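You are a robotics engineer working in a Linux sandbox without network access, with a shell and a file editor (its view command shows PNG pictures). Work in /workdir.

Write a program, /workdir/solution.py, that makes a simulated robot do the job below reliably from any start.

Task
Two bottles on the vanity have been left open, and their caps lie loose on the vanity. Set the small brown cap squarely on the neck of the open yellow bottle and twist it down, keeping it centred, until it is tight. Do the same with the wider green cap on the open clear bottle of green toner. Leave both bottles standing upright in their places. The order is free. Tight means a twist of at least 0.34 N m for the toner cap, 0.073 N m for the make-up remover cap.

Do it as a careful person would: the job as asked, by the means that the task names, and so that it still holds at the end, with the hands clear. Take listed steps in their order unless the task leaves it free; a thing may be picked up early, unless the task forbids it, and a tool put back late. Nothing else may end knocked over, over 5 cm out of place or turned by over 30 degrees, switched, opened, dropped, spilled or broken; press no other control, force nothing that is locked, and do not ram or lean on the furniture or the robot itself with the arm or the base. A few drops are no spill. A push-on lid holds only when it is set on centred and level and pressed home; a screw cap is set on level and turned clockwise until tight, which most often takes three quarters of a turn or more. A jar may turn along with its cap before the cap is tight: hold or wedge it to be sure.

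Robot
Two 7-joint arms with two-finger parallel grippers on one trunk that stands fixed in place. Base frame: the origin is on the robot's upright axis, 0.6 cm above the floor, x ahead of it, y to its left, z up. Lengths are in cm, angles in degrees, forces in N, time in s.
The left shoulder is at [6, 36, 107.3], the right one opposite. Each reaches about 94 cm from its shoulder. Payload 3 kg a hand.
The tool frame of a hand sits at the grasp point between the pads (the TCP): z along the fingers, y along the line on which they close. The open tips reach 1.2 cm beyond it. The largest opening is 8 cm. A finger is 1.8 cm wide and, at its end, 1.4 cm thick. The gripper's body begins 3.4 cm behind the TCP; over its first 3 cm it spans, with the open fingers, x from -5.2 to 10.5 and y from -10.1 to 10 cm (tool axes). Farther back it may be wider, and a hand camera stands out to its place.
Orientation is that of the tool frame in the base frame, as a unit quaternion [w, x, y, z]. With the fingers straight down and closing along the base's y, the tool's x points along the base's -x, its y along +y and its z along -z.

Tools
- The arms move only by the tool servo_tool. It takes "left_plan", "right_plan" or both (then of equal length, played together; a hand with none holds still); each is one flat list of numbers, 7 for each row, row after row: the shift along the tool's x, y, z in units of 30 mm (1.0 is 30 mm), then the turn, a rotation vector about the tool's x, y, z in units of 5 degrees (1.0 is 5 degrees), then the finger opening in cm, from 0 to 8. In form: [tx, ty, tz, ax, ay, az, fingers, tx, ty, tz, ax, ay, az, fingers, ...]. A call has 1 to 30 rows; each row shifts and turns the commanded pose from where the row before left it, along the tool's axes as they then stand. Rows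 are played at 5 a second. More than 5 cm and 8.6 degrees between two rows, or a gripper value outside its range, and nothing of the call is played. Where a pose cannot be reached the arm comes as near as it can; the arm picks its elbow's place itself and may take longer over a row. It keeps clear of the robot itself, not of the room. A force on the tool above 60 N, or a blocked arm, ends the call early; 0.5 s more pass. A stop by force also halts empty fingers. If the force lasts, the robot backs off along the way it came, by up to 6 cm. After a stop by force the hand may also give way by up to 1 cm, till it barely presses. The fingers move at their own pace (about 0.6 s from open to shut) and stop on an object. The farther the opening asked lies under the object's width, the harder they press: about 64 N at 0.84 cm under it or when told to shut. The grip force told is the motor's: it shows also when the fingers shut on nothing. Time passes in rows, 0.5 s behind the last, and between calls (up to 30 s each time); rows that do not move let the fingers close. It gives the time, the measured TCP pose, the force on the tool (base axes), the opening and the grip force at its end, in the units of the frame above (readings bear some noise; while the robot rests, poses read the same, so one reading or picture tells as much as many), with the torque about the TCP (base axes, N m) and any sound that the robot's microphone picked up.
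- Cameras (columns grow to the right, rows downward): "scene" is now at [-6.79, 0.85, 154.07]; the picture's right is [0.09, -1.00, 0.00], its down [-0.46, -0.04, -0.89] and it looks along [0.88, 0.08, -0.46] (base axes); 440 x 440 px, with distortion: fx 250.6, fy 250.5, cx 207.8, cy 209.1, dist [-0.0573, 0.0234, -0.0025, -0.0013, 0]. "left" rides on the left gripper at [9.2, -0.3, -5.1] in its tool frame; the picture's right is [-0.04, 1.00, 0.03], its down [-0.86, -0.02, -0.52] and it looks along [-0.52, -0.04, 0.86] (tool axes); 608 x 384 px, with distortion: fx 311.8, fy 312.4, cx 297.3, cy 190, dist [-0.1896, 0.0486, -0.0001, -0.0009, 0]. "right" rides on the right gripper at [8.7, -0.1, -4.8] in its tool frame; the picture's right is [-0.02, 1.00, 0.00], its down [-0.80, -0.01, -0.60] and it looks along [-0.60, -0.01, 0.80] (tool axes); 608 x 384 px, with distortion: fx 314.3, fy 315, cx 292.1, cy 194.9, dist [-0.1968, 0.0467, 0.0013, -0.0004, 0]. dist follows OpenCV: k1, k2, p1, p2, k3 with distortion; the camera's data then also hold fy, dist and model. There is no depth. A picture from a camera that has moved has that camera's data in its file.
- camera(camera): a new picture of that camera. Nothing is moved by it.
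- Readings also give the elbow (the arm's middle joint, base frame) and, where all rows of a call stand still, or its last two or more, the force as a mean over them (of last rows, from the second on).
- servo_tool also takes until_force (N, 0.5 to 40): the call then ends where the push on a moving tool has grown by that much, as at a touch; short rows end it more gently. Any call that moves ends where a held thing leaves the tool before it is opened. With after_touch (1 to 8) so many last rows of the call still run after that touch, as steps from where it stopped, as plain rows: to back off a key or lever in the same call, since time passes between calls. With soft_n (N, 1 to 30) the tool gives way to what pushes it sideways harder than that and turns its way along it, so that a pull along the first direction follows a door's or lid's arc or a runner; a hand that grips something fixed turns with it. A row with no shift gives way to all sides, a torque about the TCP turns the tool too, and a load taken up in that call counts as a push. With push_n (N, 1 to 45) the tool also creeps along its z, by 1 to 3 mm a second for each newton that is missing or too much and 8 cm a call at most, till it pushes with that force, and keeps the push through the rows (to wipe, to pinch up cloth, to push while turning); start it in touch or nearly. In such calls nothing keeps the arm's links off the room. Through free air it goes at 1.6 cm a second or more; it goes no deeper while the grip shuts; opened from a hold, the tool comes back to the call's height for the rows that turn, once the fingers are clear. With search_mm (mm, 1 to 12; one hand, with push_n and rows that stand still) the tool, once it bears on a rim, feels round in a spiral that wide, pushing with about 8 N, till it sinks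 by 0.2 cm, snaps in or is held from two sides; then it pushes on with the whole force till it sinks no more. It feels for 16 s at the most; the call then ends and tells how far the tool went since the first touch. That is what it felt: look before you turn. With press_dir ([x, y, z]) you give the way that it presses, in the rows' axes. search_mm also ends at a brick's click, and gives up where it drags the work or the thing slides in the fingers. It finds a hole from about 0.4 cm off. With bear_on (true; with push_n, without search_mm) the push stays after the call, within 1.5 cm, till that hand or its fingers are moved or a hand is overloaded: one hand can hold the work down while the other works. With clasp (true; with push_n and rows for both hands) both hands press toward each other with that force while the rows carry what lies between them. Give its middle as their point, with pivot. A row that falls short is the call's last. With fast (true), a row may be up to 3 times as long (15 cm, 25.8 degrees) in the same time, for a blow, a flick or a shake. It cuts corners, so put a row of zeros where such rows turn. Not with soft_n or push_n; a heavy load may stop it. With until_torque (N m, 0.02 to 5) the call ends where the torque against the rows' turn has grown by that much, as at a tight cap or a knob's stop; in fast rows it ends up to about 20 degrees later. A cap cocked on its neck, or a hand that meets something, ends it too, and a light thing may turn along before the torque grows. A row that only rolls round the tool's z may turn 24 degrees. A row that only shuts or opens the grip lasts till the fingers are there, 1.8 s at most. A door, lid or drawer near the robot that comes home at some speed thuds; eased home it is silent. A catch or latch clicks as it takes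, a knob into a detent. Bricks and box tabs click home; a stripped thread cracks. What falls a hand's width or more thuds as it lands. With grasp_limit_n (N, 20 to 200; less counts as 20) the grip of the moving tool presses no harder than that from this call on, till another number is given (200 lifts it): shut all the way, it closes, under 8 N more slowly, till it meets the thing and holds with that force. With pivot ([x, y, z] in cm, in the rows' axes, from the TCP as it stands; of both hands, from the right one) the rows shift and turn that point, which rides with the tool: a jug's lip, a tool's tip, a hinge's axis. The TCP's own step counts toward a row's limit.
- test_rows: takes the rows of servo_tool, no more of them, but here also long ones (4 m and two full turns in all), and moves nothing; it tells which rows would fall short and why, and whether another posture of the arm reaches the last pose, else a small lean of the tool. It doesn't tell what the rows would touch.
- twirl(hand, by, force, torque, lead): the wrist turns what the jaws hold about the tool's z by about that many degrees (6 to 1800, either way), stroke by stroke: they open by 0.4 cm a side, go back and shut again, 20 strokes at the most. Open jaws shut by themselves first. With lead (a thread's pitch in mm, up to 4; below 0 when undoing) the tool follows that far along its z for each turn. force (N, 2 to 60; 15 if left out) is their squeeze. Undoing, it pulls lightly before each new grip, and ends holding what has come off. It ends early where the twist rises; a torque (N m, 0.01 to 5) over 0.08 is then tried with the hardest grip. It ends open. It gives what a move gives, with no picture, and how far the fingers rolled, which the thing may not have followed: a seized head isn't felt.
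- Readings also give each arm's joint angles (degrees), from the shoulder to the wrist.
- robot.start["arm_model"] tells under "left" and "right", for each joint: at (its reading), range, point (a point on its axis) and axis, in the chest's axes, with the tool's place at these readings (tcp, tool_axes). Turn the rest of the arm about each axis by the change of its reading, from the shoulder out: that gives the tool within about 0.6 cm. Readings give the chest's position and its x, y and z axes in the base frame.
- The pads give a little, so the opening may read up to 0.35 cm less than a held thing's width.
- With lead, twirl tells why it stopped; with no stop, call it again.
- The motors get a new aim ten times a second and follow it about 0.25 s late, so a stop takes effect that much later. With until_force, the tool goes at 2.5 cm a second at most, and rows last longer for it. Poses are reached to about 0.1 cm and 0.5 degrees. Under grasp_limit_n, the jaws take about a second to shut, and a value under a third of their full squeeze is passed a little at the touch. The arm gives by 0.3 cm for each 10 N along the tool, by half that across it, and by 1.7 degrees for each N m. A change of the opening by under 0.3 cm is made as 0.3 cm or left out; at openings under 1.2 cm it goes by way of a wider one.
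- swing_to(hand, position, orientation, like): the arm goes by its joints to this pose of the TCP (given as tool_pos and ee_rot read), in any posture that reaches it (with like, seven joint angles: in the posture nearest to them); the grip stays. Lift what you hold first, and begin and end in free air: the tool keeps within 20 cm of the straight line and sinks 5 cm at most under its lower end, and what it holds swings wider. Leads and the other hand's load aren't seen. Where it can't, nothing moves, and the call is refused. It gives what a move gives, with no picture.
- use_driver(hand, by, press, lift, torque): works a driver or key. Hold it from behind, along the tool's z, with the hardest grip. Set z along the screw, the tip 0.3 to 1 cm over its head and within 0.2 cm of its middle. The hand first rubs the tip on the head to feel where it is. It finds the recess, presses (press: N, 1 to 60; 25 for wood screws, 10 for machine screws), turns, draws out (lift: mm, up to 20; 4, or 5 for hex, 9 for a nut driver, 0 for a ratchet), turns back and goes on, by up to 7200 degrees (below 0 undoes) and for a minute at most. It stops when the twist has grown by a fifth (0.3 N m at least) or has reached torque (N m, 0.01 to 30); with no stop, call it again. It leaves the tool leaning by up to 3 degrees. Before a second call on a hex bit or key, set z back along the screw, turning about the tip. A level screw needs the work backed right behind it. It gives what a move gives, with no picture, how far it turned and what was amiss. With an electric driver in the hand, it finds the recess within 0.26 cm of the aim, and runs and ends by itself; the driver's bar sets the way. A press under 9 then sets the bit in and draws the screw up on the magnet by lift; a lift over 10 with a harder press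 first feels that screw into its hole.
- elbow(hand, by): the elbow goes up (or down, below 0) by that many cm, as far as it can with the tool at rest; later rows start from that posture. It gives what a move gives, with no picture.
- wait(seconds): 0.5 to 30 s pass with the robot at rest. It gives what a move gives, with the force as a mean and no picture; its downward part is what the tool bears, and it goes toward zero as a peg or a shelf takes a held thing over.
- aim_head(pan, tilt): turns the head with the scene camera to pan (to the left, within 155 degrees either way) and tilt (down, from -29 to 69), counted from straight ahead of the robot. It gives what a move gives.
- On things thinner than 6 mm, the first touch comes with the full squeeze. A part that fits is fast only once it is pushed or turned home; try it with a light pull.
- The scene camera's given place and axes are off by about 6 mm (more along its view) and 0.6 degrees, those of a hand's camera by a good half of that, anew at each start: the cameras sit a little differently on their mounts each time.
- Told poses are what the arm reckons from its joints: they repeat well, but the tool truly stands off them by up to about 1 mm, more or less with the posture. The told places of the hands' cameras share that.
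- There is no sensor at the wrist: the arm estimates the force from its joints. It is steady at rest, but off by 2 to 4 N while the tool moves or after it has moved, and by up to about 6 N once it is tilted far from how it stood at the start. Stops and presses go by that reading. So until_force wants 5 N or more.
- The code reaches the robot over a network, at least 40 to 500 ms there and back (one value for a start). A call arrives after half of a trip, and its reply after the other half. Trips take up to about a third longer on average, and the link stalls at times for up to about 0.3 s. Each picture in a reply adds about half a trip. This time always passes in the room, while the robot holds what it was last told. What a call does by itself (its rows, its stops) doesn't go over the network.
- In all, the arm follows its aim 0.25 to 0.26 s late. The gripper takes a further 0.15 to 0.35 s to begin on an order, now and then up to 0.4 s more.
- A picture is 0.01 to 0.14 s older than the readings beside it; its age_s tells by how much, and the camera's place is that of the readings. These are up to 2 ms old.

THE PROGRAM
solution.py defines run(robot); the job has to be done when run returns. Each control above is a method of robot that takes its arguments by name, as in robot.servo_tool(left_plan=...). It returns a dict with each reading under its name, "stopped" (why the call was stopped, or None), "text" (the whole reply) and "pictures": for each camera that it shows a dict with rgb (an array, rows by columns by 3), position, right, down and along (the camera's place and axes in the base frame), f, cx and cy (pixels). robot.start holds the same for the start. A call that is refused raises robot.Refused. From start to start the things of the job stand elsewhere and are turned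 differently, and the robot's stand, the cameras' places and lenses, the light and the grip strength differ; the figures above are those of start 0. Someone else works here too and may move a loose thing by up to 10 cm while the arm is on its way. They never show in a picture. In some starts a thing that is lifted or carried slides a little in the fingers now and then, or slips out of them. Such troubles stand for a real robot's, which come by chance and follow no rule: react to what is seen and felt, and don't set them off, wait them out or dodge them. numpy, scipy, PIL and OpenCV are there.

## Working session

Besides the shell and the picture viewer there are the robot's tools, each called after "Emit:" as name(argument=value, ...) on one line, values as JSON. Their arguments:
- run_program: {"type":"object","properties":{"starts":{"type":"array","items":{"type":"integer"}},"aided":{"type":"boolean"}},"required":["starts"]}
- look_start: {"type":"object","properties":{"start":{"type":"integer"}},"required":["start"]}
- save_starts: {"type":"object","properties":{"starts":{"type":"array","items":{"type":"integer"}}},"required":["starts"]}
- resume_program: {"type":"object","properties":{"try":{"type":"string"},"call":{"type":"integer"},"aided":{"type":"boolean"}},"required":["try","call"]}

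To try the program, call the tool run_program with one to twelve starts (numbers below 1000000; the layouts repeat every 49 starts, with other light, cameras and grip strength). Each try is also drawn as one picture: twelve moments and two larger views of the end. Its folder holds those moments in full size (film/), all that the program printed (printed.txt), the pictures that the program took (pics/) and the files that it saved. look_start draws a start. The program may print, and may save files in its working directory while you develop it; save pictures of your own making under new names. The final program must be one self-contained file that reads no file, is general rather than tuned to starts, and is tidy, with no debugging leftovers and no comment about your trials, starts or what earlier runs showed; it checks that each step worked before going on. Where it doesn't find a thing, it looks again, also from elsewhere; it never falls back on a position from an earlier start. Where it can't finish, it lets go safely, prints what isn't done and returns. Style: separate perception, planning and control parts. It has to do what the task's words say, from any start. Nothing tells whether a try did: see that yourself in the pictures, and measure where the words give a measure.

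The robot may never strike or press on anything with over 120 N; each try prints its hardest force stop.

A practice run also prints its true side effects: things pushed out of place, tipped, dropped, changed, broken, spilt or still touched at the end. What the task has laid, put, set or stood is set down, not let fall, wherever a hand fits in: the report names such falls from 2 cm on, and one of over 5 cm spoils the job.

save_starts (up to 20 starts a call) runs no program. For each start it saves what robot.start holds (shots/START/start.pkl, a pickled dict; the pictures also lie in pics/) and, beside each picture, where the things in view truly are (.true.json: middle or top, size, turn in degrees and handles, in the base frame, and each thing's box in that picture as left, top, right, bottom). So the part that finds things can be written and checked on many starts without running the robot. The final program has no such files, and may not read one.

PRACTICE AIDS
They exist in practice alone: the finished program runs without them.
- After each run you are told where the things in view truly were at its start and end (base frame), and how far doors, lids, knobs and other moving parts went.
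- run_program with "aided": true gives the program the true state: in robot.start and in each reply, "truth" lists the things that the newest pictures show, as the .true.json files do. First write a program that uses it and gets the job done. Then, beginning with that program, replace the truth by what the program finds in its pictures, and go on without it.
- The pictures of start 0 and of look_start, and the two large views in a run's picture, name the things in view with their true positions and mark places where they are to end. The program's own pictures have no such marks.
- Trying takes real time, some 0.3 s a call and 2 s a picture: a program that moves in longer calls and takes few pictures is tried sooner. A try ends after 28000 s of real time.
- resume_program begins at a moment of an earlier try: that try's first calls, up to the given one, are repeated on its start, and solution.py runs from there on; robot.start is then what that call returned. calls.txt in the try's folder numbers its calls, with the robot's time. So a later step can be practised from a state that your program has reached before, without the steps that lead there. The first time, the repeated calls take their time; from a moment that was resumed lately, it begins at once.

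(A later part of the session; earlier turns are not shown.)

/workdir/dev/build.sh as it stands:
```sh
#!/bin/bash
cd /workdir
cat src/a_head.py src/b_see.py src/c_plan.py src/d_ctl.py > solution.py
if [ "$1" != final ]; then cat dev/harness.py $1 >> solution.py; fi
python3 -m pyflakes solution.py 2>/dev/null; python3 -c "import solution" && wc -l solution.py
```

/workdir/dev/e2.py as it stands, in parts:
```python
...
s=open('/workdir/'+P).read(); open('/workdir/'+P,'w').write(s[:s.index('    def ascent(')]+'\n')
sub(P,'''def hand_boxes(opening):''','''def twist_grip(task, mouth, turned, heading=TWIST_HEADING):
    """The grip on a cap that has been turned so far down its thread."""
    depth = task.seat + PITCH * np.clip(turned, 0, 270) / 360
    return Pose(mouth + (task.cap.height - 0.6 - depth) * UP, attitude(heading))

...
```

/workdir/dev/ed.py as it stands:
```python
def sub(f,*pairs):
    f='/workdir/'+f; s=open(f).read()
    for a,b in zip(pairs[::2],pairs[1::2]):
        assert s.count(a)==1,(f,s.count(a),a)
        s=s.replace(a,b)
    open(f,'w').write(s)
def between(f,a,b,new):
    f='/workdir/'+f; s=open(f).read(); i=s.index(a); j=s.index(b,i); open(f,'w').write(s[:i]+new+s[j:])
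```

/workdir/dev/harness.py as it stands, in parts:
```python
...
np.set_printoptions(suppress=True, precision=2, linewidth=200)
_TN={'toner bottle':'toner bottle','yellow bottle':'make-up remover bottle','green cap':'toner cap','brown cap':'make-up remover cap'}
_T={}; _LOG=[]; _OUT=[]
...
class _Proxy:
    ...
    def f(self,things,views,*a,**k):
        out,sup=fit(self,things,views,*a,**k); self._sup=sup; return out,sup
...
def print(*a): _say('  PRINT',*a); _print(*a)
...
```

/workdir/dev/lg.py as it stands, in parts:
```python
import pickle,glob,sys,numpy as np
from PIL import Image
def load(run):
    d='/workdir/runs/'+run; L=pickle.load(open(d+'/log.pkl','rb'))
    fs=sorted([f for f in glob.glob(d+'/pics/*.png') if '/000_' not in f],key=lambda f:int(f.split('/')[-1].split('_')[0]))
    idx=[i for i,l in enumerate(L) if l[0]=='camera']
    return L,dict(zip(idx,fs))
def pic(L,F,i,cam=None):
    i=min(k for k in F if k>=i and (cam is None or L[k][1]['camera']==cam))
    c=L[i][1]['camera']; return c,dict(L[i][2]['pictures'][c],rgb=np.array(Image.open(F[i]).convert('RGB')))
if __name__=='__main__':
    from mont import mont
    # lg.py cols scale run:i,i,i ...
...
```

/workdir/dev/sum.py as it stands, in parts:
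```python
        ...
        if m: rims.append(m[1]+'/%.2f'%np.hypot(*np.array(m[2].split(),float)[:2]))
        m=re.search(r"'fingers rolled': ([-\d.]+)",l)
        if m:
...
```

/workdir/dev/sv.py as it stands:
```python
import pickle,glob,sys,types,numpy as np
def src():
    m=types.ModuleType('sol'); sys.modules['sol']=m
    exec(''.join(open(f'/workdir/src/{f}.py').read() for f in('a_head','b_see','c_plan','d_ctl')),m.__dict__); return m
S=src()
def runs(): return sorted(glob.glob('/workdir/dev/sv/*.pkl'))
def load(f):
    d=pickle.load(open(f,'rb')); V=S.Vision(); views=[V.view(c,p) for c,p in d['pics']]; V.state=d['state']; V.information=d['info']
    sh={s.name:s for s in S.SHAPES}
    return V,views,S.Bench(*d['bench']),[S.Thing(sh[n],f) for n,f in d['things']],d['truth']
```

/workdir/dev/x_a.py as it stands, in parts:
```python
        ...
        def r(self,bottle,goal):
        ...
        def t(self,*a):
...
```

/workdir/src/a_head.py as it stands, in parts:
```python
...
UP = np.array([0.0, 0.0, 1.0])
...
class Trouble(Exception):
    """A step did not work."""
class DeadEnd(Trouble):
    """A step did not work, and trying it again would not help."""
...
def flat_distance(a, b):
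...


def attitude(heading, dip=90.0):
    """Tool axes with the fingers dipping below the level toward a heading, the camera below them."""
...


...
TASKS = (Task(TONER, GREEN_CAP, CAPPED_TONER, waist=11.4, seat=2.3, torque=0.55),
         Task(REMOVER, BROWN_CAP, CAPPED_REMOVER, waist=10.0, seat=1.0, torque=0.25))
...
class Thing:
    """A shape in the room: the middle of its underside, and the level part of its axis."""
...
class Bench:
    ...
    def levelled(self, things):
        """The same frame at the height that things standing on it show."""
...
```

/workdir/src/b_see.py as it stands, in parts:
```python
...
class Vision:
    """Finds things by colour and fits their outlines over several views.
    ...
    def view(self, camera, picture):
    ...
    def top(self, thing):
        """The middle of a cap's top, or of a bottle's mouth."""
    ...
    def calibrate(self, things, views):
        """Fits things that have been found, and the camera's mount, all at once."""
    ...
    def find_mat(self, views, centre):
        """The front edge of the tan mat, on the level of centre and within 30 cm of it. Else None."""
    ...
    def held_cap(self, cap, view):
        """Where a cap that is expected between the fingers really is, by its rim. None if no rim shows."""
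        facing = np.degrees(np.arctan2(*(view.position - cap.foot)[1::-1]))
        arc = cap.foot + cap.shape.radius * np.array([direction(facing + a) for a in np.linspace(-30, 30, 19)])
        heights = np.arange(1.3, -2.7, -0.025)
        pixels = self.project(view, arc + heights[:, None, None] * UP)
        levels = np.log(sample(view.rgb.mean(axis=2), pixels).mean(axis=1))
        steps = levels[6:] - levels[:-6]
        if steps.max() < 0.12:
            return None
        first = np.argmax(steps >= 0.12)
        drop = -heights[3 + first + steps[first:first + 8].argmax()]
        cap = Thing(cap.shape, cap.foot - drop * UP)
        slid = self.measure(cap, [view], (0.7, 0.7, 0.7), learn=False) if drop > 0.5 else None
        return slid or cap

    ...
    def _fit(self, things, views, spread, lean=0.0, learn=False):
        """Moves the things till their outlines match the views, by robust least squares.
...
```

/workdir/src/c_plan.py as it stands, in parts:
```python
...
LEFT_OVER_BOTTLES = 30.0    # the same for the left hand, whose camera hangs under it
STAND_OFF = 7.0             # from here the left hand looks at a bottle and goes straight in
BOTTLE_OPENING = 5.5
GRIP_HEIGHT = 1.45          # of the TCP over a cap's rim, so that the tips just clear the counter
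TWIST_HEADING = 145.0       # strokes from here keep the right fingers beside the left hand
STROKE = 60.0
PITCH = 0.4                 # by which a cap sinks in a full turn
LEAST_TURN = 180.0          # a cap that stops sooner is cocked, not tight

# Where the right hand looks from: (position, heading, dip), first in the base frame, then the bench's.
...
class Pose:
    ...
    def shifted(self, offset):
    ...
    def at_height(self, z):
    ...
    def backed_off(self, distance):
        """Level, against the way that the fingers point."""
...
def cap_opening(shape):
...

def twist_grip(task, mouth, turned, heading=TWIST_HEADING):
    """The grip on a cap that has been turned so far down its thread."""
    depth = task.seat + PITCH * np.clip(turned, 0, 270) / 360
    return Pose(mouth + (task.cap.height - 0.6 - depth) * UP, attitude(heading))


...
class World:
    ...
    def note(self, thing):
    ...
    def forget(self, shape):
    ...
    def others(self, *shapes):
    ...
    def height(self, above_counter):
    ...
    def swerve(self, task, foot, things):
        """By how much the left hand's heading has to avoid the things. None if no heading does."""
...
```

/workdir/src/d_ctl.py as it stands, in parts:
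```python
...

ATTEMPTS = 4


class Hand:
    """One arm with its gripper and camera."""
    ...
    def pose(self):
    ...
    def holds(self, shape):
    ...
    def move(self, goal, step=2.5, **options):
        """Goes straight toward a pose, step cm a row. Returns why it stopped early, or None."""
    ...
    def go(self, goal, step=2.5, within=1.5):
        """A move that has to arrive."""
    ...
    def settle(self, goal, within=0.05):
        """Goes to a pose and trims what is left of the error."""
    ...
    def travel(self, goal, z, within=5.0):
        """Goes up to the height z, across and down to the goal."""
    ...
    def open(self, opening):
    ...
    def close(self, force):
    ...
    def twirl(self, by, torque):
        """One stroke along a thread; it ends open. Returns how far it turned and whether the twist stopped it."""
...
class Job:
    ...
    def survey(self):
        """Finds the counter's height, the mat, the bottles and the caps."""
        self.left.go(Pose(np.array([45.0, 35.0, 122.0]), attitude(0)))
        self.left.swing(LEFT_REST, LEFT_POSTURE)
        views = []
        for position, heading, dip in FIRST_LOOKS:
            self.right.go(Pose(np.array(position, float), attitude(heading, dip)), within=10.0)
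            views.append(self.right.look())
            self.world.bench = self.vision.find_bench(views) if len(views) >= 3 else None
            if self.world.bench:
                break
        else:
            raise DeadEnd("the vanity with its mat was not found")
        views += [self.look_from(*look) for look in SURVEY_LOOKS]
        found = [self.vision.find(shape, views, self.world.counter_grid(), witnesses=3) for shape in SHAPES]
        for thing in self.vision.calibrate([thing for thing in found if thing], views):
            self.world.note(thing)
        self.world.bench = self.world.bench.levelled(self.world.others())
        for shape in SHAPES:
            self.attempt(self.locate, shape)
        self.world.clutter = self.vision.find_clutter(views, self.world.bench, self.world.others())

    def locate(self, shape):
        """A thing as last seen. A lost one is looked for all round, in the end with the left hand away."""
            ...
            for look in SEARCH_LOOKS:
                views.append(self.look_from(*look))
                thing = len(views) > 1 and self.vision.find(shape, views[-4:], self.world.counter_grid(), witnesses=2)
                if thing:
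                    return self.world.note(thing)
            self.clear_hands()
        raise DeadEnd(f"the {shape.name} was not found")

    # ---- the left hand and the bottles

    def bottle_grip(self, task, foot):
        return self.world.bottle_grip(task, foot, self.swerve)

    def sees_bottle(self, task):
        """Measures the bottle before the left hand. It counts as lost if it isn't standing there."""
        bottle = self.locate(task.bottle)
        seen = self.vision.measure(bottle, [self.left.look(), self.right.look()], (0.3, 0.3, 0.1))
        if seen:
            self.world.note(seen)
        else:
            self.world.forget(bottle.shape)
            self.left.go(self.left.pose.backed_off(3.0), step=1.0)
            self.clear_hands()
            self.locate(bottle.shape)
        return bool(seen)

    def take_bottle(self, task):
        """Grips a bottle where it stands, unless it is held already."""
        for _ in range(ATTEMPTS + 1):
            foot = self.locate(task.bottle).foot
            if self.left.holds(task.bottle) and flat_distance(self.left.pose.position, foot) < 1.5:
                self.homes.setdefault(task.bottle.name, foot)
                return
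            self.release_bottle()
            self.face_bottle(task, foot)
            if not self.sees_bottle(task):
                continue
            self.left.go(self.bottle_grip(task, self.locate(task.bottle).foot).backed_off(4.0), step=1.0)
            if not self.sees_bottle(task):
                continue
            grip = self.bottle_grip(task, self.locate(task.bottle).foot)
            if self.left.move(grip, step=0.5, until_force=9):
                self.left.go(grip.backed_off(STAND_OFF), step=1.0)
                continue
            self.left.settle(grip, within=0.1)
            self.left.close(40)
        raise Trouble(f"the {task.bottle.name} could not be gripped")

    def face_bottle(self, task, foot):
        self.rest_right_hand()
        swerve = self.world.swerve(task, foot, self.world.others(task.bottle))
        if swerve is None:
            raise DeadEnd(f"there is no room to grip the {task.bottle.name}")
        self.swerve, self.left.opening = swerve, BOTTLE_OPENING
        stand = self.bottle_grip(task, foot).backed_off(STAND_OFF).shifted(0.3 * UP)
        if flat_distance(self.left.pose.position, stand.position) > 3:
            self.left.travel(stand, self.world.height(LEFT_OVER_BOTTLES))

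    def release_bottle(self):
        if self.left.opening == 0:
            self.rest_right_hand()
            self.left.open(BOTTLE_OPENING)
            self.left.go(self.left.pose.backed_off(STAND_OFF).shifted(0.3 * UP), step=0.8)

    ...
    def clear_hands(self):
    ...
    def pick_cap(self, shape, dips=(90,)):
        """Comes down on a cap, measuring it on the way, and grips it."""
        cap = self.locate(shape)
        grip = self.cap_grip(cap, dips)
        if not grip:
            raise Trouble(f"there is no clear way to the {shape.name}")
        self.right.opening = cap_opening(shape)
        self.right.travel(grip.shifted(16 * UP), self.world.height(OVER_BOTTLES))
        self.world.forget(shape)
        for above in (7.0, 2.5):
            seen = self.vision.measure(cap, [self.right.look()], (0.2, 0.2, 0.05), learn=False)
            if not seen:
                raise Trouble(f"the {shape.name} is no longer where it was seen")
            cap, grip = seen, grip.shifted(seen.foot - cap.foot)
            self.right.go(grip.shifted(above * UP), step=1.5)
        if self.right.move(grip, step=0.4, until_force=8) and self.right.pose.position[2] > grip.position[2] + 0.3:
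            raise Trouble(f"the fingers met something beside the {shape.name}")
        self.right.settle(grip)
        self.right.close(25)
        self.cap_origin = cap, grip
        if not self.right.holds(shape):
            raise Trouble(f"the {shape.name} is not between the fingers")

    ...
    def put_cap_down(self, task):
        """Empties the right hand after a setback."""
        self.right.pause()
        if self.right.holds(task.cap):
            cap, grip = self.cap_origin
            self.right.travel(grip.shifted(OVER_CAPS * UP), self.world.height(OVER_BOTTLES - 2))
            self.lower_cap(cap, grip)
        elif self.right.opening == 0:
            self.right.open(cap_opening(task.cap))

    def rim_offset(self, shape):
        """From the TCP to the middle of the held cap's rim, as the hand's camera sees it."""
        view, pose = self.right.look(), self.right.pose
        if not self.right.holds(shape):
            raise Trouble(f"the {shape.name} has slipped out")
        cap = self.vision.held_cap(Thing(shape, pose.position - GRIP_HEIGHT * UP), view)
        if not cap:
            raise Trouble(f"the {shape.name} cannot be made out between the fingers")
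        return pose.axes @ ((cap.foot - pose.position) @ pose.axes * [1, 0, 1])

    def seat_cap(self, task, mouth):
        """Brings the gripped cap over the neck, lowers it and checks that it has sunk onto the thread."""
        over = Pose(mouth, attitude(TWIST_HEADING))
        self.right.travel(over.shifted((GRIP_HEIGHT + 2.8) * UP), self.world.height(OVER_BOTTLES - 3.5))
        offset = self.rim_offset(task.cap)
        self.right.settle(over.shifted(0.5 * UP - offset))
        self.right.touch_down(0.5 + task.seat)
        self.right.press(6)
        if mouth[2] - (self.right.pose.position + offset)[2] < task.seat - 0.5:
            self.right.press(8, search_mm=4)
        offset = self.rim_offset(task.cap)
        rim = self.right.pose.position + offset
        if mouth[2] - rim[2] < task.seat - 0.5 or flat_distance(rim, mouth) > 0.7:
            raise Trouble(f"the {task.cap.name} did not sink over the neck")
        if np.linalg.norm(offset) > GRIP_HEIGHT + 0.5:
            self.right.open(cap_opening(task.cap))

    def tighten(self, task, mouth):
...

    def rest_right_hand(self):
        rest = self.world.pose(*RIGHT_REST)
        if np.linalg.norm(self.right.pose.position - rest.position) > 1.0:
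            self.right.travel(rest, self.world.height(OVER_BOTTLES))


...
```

```bash
cd /workdir/dev; for s in 7 8 9; do echo == $s; grep -E "MOUTH|push_n|fingers rolled|TRUE (toner|make-up remover) cap|heard|sound" ../runs/016_start$s/trace.txt | sed "s/close_bottle.//; s/{'by': 60.0} //; s/make-up remover/brown/; s/'the right tool went since the first touch'/went/; s/'fingers rolled': //" | cut -c1-135 | awk 'NR<=15 || /brown|MOUTH|STOP/'; done
```

```text
== 7
     TRUE toner cap [55.3, -0.4, 88.2] -88.0 0
     TRUE brown cap [60.6, -9.9, 88.1] -92.0 0
94 149.3 R [ 56.07  12.16 105.79] F [0.3 0.5 5.4] g 3.86 {'push_n': 6}  
     TRUE toner cap [56.0, 12.2, 105.2] -35.0 6
   MOUTH [ 56.04  12.16 103.55] depth -0.7863077607121227
97 167.9 R [ 55.96  12.33 105.71] F [-5.6  2.3  8.5] g 3.86 {'push_n': 8, 'search_mm': 4} {went: [-0.11, 0.19, -0.08]} 
     TRUE toner cap [55.9, 12.4, 105.1] -38.0 4
100 175.8 tighten R [ 56.91  12.49 105.18] F [-0.3 -0.6 -0.5] g 5.86 {'heard': 'thud, thud, thud, thud', 60.0, 'strokes': 1} 
105 191.0 tighten R [ 56.2   12.28 103.64] F [0.3 0.2 0.6] g 5.1 {60.0, 'strokes': 1} 
110 213.9 tighten R [ 56.16  12.35 103.6 ] F [ 0.6 -0.9 -0.5] g 5.1 {60.0, 'strokes': 2} 
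115 236.6 tighten R [ 56.12  12.1  103.42] F [-0.4  0.  -0.1] g 5.1 {60.0, 'strokes': 2} 
124 255.4 tighten R [ 56.18  12.22 103.4 ] F [1.1 0.6 0.7] g 5.1 {60.0, 'strokes': 1} 
129 269.9 tighten R [ 56.24  12.31 103.31] F [-0.5  0.2 -1.1] g 5.1 {60.0, 'strokes': 1} 
134 284.2 tighten R [ 56.17  12.38 103.31] F [ 1.2  0.1 -0.2] g 5.1 {60.0, 'strokes': 1} 
139 298.3 tighten R [ 56.21  12.21 103.38] F [0.8 0.1 0.7] g 5.1 {60.0, 'strokes': 1} 
     TRUE brown cap [55.9, 12.0, 102.1] 23.0 7
   MOUTH [ 55.85  11.99 101.91] depth 0.8419074815414944
     TRUE brown cap [55.9, 12.0, 102.1] -37.0 7
     TRUE brown cap [55.8, 12.0, 102.0] -80.0 0
     TRUE brown cap [55.8, 12.1, 101.9] -140.0 0
     TRUE brown cap [55.8, 12.0, 101.8] 161.0 0
     TRUE brown cap [55.8, 12.0, 101.8] 100.0 0
309 676.7 tighten R [ 55.84  12.   102.43] F [-0.2 -0.2 -1.8] g 3.86 {43.0, 'strokes': 2} STOP the twist at the wrist rose to the torqu
     TRUE brown cap [55.8, 12.0, 101.7] 68.0 0
     TRUE brown cap [79.7, 7.4, 102.0] 76.0 0
== 8
     TRUE toner cap [54.5, 2.4, 86.7] -85.0 0
     TRUE brown cap [60.4, -6.5, 86.7] -88.0 0
92 138.3 R [ 55.01  13.29 103.84] F [2.1 0.3 5.2] g 3.93 {'push_n': 6}  
     TRUE toner cap [55.0, 13.3, 103.8] -39.0 10
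   MOUTH [ 55.02  13.31 101.97] depth -0.42461453569976304
95 152.8 R [ 55.14  13.31 102.47] F [-1.  -0.3 -0.2] g 3.93 {'push_n': 8, 'search_mm': 4} {went: [0.14, 0.0, -1.37]} STOP it sank and b
     TRUE toner cap [55.1, 13.3, 102.5] -40.0 11
98 161.2 tighten R [ 55.16  13.35 102.45] F [ 0.  -1.9  0.2] g 6.0 {60.0, 'strokes': 1} 
     TRUE toner cap [54.5, 13.7, 101.5] -93.0 1
103 185.1 tighten R [ 54.9   13.38 102.01] F [-0.9 -1.3 -1.4] g 6.03 {60.0, 'strokes': 2} 
     TRUE toner cap [54.3, 14.7, 101.5] -117.0 5
108 217.9 tighten R [ 55.59  13.26 102.14] F [ 0.5 -0.6 -0.1] g 5.52 {60.0, 'strokes': 3} 
     TRUE toner cap [54.1, 14.7, 101.5] -116.0 3
115 242.0 tighten R [ 55.99  12.68 101.74] F [ 1.7 -0.9  0.4] g 0.0 {11.0, 'strokes': 1} STOP the grip shut on nothing
     TRUE toner cap [54.0, 15.0, 101.5] -115.0 2
     TRUE brown cap [55.3, 13.3, 100.8] -53.0 9
   MOUTH [ 55.27  13.35 100.35] depth 0.8274219427643288
     TRUE brown cap [55.2, 13.4, 100.5] -121.0 0
     TRUE brown cap [55.2, 13.4, 100.5] 179.0 0
     TRUE brown cap [55.2, 13.4, 100.4] 119.0 0
     TRUE brown cap [55.2, 13.4, 100.3] 58.0 0
332 623.5 tighten R [ 55.23  13.42 100.9 ] F [ 0.9 -0.7  0.2] g 3.9 {21.0, 'strokes': 2} STOP the twist at the wrist rose to the torque
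     TRUE brown cap [55.2, 13.4, 100.3] 35.0 0
     TRUE brown cap [78.9, 14.1, 100.5] 46.0 0
== 9
     TRUE toner cap [58.1, 2.7, 88.0] -88.0 0
     TRUE brown cap [64.0, -6.6, 87.9] -89.0 0
91 147.6 R [ 58.6   13.85 105.38] F [1.  2.4 5.8] g 3.94 {'push_n': 6}  
     TRUE toner cap [58.6, 13.9, 105.2] -43.0 14
   MOUTH [ 58.54  13.88 103.41] depth -0.5013028249522364
94 166.4 R [ 57.82  13.99 105.22] F [4.6 4.7 7.4] g 3.94 {'push_n': 8, 'search_mm': 4} {went: [-0.76, 0.09, -0.14]} 
     TRUE toner cap [57.8, 14.0, 105.1] -42.0 11
97 174.5 tighten R [ 57.54  14.15 105.17] F [-3.   4.5  7.1] g 5.99 {'heard': 'thud, thud', 60.0, 'strokes': 1} 
104 198.1 tighten R [ 58.57  13.87 103.43] F [-0.4  2.6  0.7] g 5.21 {17.0, 'strokes': 2} STOP the twist at the wrist rose to the torqu
199 366.9 R [ 58.86  13.72 102.71] F [1.7 2.1 5.9] g 2.47 {'push_n': 6}  
     TRUE brown cap [58.8, 13.7, 102.2] -44.0 13
   MOUTH [ 58.69  13.88 101.76] depth 0.5222371379260096
202 376.3 tighten R [ 58.82  13.77 102.38] F [-1.3  1.2  2.3] g 3.87 {60.0, 'strokes': 1} 
     TRUE brown cap [58.7, 13.9, 101.8] -105.0 0
207 389.4 tighten R [ 58.66  13.87 102.45] F [0.2 0.8 0.3] g 3.85 {60.0, 'strokes': 1} 
     TRUE brown cap [58.7, 13.9, 101.8] -165.0 0
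     TRUE brown cap [58.7, 13.9, 101.7] 135.0 0
     TRUE brown cap [58.7, 13.9, 101.6] 75.0 0
     TRUE brown cap [58.7, 13.9, 101.6] 15.0 0
227 449.0 tighten R [ 58.72  13.82 102.23] F [1.4 1.8 0.1] g 3.82 {32.0, 'strokes': 2} STOP the twist at the wrist rose to the torque a
     TRUE brown cap [58.7, 13.9, 101.5] -15.0 0
     TRUE brown cap [83.9, 11.0, 101.7] -5.0 0
```

```bash
cd /workdir/dev; cat > yaw.py <<'E'
import glob,pickle,sys,numpy as np
for d in sorted(glob.glob('/workdir/runs/'+sys.argv[1]+'_*')):
    L=pickle.load(open(d+'/log.pkl','rb')); out=[]
    for nm in('toner bottle','make-up remover bottle'):
        Y=[(i,t['yaw']) for i,(k,kw,r) in enumerate(L) if k=='camera' for t in r.get('truth') or [] if t['name']==nm]
        st=[i for i,(k,kw,r) in enumerate(L) if k=='twirl' and r['stopped']]
        w=lambda a:int((a+180)%360-180)
        out.append((nm[0],[w([y for i,y in Y if i>s][0]-[y for i,y in Y if i<s][-1]) for s in st],'tot',w(Y[-1][1]-Y[0][1])))
    ff=[r['left_finger_force'] for k,kw,r in L if k=='twirl']
    if ff: print(d[-11:],*out,ff[0])
E
python3 yaw.py '01[456]'; grep -E "bring/carry|set_down L|TRUE (toner|make-up remover) bottle" ../runs/016_start84/trace.txt | grep -B1 -A1 set_down | sed "s/{'until.*//; s/make-up remover//" | cut -c1-90
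```

```text
/014_start0 ('t', [-4, 0], 'tot', -4) ('m', [0, 0], 'tot', 0) 37.9
014_start14 ('t', [-1], 'tot', 5) ('m', [0], 'tot', 0) 43.9
014_start26 ('t', [-3, 0], 'tot', -3) ('m', [0, 0], 'tot', 0) 37.2
015_start16 ('t', [-1, 0], 'tot', -6) ('m', [0, 0], 'tot', -1) 39.6
015_start20 ('t', [0, 0], 'tot', 0) ('m', [0, 0], 'tot', 0) 37.1
015_start24 ('t', [-1, 0], 'tot', -9) ('m', [0, 0], 'tot', 0) 35.3
015_start29 ('t', [-1, 0], 'tot', 10) ('m', [0, 0], 'tot', -1) 36.6
/015_start3 ('t', [0, 0], 'tot', -4) ('m', [0, 0], 'tot', 0) 43.8
015_start31 ('t', [0, 0], 'tot', -1) ('m', [0, 0], 'tot', 1) 34.9
015_start53 ('t', [0, 0], 'tot', 7) ('m', [0, 0], 'tot', -1) 38.2
015_start62 ('t', [0, 0], 'tot', 4) ('m', [0, 0], 'tot', -4) 37.7
015_start72 ('t', [-3, 0], 'tot', -3) ('m', [0, 0], 'tot', -1) 31.0
015_start77 ('t', [1, 0], 'tot', 13) ('m', [0, 0], 'tot', 7) 38.5
015_start79 ('t', [0, 0], 'tot', 0) ('m', [0, -1], 'tot', 0) 32.9
015_start84 ('t', [-5, 0], 'tot', -9) ('m', [0, 0], 'tot', 7) 34.3
016_start10 ('t', [-2, 0], 'tot', -3) ('m', [0, -1], 'tot', 0) 36.4
016_start11 ('t', [1, 0], 'tot', 3) ('m', [0, 0], 'tot', 0) 30.6
/016_start6 ('t', [0, 0], 'tot', 1) ('m', [0, 0], 'tot', 8) 32.8
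016_start62 ('t', [0, 0], 'tot', 2) ('m', [0, 0], 'tot', -1) 39.1
/016_start7 ('t', [0], 'tot', 5) ('m', [0], 'tot', -4) 36.9
/016_start8 ('t', [0, 0], 'tot', -22) ('m', [0, 0], 'tot', 1) 31.2
016_start84 ('t', [-3, 0], 'tot', -4) ('m', [0, -1], 'tot', -5) 33.7
/016_start9 ('t', [-1, 0], 'tot', -1) ('m', [0, 0], 'tot', 0) 38.0
41 65.7 bring/carry L [57.46  1.38 97.73] F [-3.1 -1.1  0.3] g 4.21 
42 68.5 bring/set_down L [57.46  1.44 96.63] F [-3.   0.3  3.5] g 4.21 
     TRUE toner bottle [57.5, 1.2, 93.6] 50.0 0
--
183 303.2 bring/carry L [ 53.86 -30.66  98.21] F [-3.2 -0.2  0.4] g 4.17 
184 306.7 bring/set_down L [ 53.93 -30.6   96.63] F [-3.7 -0.1  3.3] g 4.17 
     TRUE toner bottle [53.9, -30.5, 93.6] 45.0 0
--
211 349.4 bring/carry L [57.5   1.32 96.69] F [-1.6 -0.8  0.5] g 4.21 
212 352.6 bring/set_down L [57.53  1.36 95.23] F [-2.8 -0.5  2. ] g 4.21 
     TRUE  bottle [57.6, 1.2, 92.8] 27.0 0
--
288 496.3 bring/carry L [79.56 -0.88 96.99] F [-4.2  0.6  0.3] g 4.21 
289 499.3 bring/set_down L [79.58 -0.91 95.93] F [-2.5 -0.3  2.5] g 4.21 
     TRUE  bottle [79.7, -1.1, 93.0] 31.0 0
--
318 550.1 bring/carry L [69.95 -0.98 99.11] F [-3.6  0.3  0.9] g 4.17 
319 554.5 bring/set_down L [69.97 -0.91 97.11] F [-3.6  0.6  2.4] g 4.17 
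     TRUE toner bottle [70.1, -0.7, 93.8] 46.0 0
```

```bash
cd /workdir/dev; cat > t16.py <<'E'
from sv import *
import lg,re
np.set_printoptions(suppress=True,precision=2,linewidth=200)
for d in sorted(glob.glob('/workdir/runs/01[56]_*')):
    r=d.split('/')[-1]; L,F=lg.load(r); V=S.Vision(); T=open(d+'/trace.txt').read()
    if 'fingers rolled' not in T: continue
    ks=[k for k in F if L[k][1]['camera']=='right']; views=[V.view(*lg.pic(L,F,k)) for k in ks[:6]]
    sh={s.name:s for s in S.SHAPES}
    V.calibrate([S.Thing(sh[n],np.array(f.split(),float)) for n,f in re.findall(r'SEE calibrate (\w+ \w+) \[(.*?)\]',T)],views)
    feet={n:np.array(f.split(),float) for n,f in re.findall(r'measure_mouth.*\n(?:.*TRUE.*\n)*.*SEE measure (\w+ bottle) \[(.*?)\]',T)}
    out=[]
    for k in ks:
        if L[k-2][0]!='twirl': continue
        task=S.TASKS[L[k-2][1]['torque']<.4]; v=V.view(*lg.pic(L,F,k)); mouth=V.top(S.Thing(task.bottle,feet[task.bottle.name]))
        g=S.Thing(task.cap,mouth-task.seat*S.UP); h=V.held_cap(g,v); (t,),sup=V._fit([g],[v],(.2,.2,.2))
        out.append('%s%s %s s%.2f d%.2f'%(task.cap.name[0],'!' if L[k-2][2]['stopped'] else '',h and (g.foot-h.foot)[2].round(2),sup[0,0],S.flat_distance(t.foot,g.foot)))
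    print(r[-11:],' | '.join(out))
E
python3 t16.py; python3 lg.py 3 0.8 016_start10:108r,228r 016_start8:98r 016_start7:100r 015_start53:150r 016_start9:202r
```

```text
015_start16 g! 0.76 s0.59 d0.25 | b! 0.3 s0.53 d0.12
015_start20 g! 0.22 s0.77 d0.23 | b! 0.27 s0.61 d0.17
015_start24 g! 0.2 s0.86 d0.26 | b! 0.22 s0.80 d0.03
015_start29 g! 0.15 s0.75 d0.25 | b! 0.32 s0.62 d0.15
015_start3 g! 0.15 s0.78 d0.26 | b! 0.4 s0.69 d0.16
015_start31 g! 0.15 s0.67 d0.31 | b! 0.35 s0.39 d0.12
015_start53 g! 0.45 s0.59 d0.11 | b! 0.2 s0.66 d0.16
015_start62 g! 0.42 s0.84 d0.19 | b! 0.2 s0.84 d0.15
015_start72 g! 0.1 s0.58 d0.37 | b! 0.22 s0.75 d0.14
015_start77 g! 0.09 s0.72 d0.38 | b! 0.25 s0.66 d0.22
015_start79 g! 0.09 s0.70 d0.38 | b! 0.32 s0.94 d0.12
015_start84 g! 0.5 s0.55 d0.33 | b! 0.22 s0.83 d0.24
016_start10 g! 0.43 s0.66 d0.29 | b! 0.38 s0.69 d0.18
016_start11 g! 0.04 s0.69 d0.33 | b! 0.27 s0.88 d0.21
016_start6 g 0.02 s0.58 d0.13 | g 0.07 s0.77 d0.12 | g 0.12 s0.72 d0.14 | g 0.13 s0.67 d0.26 | g! 0.22 s0.81 d0.36 | b 0.02 s0.66 d0.10 | b 0.02 s0.66 d0.02 | b 0.1 s0.66 d0.04 | b 0.15 s0.66 d0.08 | b 0.17 s0.66 d0.08 | b! 0.17 s0.80 d0.09
016_start62 g! 0.4 s0.83 d0.19 | b! 0.27 s0.92 d0.04
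016_start7 g 0.9 s0.38 d0.34 | g -1.2 s0.36 d0.32 | g -1.22 s0.33 d0.29 | g -1.17 s0.36 d0.32 | g -1.2 s0.34 d0.33 | g -1.22 s0.34 d0.29 | g -1.22 s0.36 d0.31 | g -1.22 s0.36 d0.30 | g -1.17 s0.36 d0.31 | g -1.12 s0.34 d0.32 | g -1.17 s0.34 d0.30 | g -1.22 s0.36 d0.28 | g -1.22 s0.36 d0.28 | g -1.17 s0.36 d0.30 | g -1.2 s0.33 d0.29 | b 0.02 s0.39 d0.15 | b 0.05 s0.72 d0.06 | b 0.1 s0.84 d0.02 | b 0.17 s0.84 d0.03 | b 0.22 s0.88 d0.03 | b! 0.3 s0.77 d0.05
016_start8 g -0.7 s0.84 d0.42 | g -0.48 s0.38 d0.34 | g -0.5 s0.39 d0.59 | b 0.17 s0.55 d0.07 | b 0.25 s0.94 d0.07 | b 0.32 s0.94 d0.08 | b 0.38 s0.92 d0.06 | b! 0.4 s0.62 d0.09
016_start84 g! 0.45 s0.56 d0.33 | b! 0.32 s0.73 d0.12
016_start9 g 0.75 s0.33 d0.22 | g! 0.72 s0.28 d0.25 | b 0.1 s0.52 d0.09 | b 0.02 s0.84 d0.07 | b 0.07 s0.88 d0.06 | b 0.17 s0.94 d0.04 | b 0.17 s0.94 d0.05 | b! 0.25 s0.58 d0.02
```

View /workdir/dev/a.png

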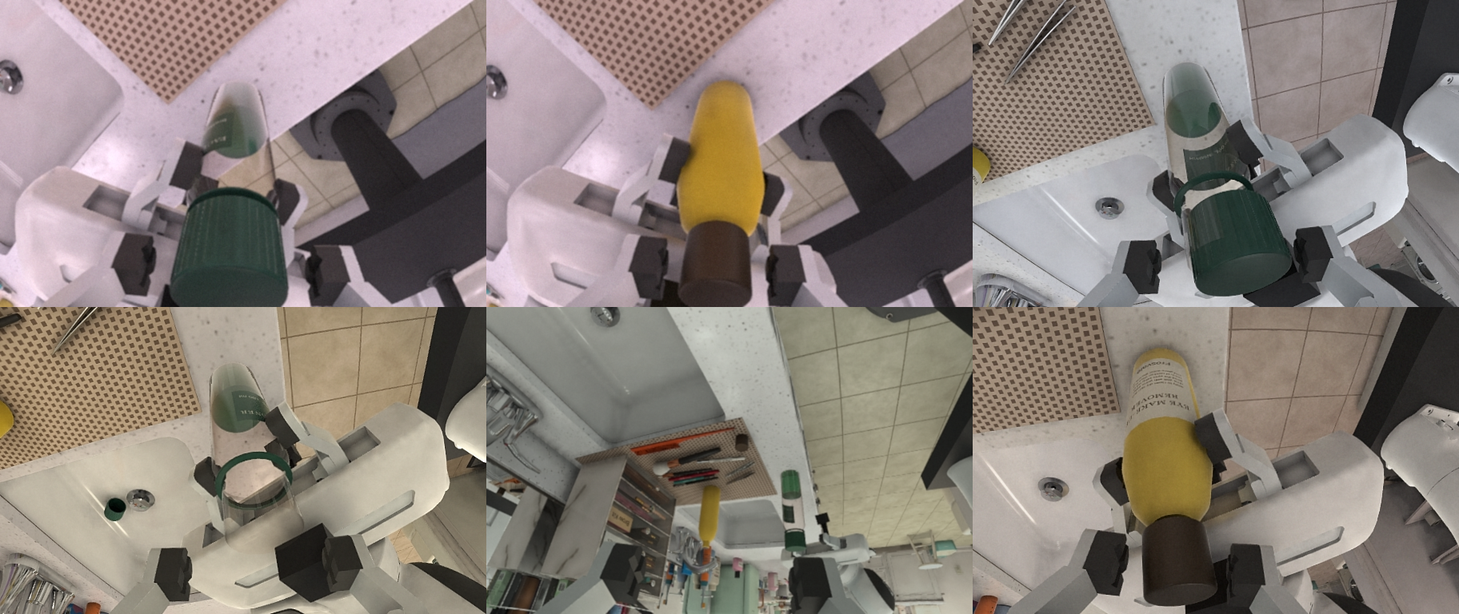

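```bash
cd /workdir/dev; cat > e3.py <<'E'
from ed import *
C='src/d_ctl.py'
between(C,'        if np.linalg.norm(offset) > GRIP_HEIGHT + 0.5:','    def rest_right_hand(','''        self.right.open(cap_opening(task.cap))

    def tug(self, task):
        """Tries with a light pull whether the cap has caught its thread."""
        grip = self.right.pose
        self.right.close(CAP_SQUEEZE)
        if not self.right.holds(task.cap):
            raise Trouble(f"the {task.cap.name} is not on the neck")
        self.right.move(grip.shifted(1.5 * UP), step=0.1, until_force=6)
        if self.right.pose.position[2] > grip.position[2] + 1.0:
            raise Trouble(f"the {task.cap.name} has not caught its thread")
        self.right.go(grip, step=0.2)
        self.world.note(replace(self.locate(task.bottle), shape=task.capped))

    def tighten(self, task, mouth):
        """Twists the seated cap stroke by stroke, each from over the neck's middle, till it is tight."""
        turned, caught, stopped = 0.0, False, False
        while not (caught and stopped):
            if turned > MOST_TURN:
                raise DeadEnd(f"the {task.cap.name} turns without getting tight")
            self.right.settle(twist_grip(task, mouth, turned), within=0.08)
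            if not caught and (stopped or turned > CATCH_TURN):
                self.tug(task)
                caught = True
            rolled, stopped = self.right.twirl(STROKE, task.torque)
            turned += rolled
        self.tight.add(task.bottle.name)

''')
sub(C,'''        offset = self.rim_offset(task.cap)
        rim = self.right.pose.position + offset
''','''        rim = self.rim_offset(task.cap) + self.right.pose.position
''','self.right.close(25)','self.right.close(CAP_SQUEEZE)','self.left.close(40)','self.left.close(BOTTLE_SQUEEZE)',
'ATTEMPTS = 4\n','ATTEMPTS = 4\nCAP_SQUEEZE = 25\nBOTTLE_SQUEEZE = 50\n',
'''        self.world.bench = self.world.bench.levelled(self.world.others())
''','''        levelled = self.world.bench.levelled(self.world.others())
        self.world.bench = self.vision.find_mat(views, levelled.origin) or levelled
''','''        if seen:
            self.world.note(seen)
        else:
            self.world.forget(bottle.shape)
            self.left.go(self.left.pose.backed_off(3.0), step=1.0)
            self.clear_hands()
            self.locate(bottle.shape)
        return bool(seen)
''','''        if seen:
            self.world.note(seen)
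        else:
            self.left.go(self.left.pose.backed_off(3.0), step=1.0)
            self.find_anew(bottle.shape)
        return bool(seen)
''','''    # ---- the left hand and the bottles
''','''    def find_anew(self, shape):
        self.world.forget(shape)
        self.clear_hands()
        self.locate(shape)

    # ---- the left hand and the bottles
''','''            self.face_bottle(task, foot)
            if not self.sees_bottle(task):
''','''            if not self.faces_bottle(task) or not self.sees_bottle(task):
''')
between(C,'    def face_bottle(','    def release_bottle(','''    def faces_bottle(self, task):
        """Brings the left hand before the bottle. It counts as lost if the hand comes down on something."""
        bottle = self.locate(task.bottle)
        self.rest_right_hand()
        self.swerve = self.world.swerve(task, bottle.foot, self.world.others(task.bottle))
        if self.swerve is None:
            raise DeadEnd(f"there is no room to grip the {task.bottle.name}")
        self.left.opening = BOTTLE_OPENING
        stand = self.bottle_grip(task, bottle.foot).backed_off(STAND_OFF).shifted(0.3 * UP)
        if flat_distance(self.left.pose.position, stand.position) > 3:
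            high = self.world.height(LEFT_OVER_BOTTLES)
            self.left.travel(stand.at_height(high), high)
            if self.left.move(stand, step=1.0, until_force=15):
                self.find_anew(bottle.shape)
                return False
        return True

''')
sub('src/c_plan.py','LEAST_TURN = 180.0          # a cap that stops sooner is cocked, not tight\n','CATCH_TURN = 150.0          # by then a cap should have caught its thread ...\nMOST_TURN = 900.0           # ... and by then be tight\n',
'def twist_grip(task, mouth, turned, heading=TWIST_HEADING):','def twist_grip(task, mouth, turned):','np.clip(turned, 0, 270)','min(turned, 270)','- depth) * UP, attitude(heading))','- depth) * UP, attitude(TWIST_HEADING))')
sub('src/b_see.py','if drop > 0.5 else','if drop > 0.7 else')
E
python3 e3.py; ./build.sh
python3 - <<'E'
from ed import *
sub('dev/sum.py',"        m=re.search(r' F \\[(.*?)\\]',l)","""        if 'tug R' in l and 'grasp_limit' in l: z0=float(l.split(']')[0].split()[-1])
        if 'tug R' in l and 'until_force' in l: rims.append('tug%.2f'%(float(l.split(']')[0].split()[-1])-z0))
        if 'STOP' in l and ('carry' in l or 'faces' in l or 'take_bottle L' in l or 'pick_cap' in l): ev.append(last+' STOP')
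        m=re.search(r' F \\[(.*?)\\]',l)""")
E
```

```text
1320 solution.py
```

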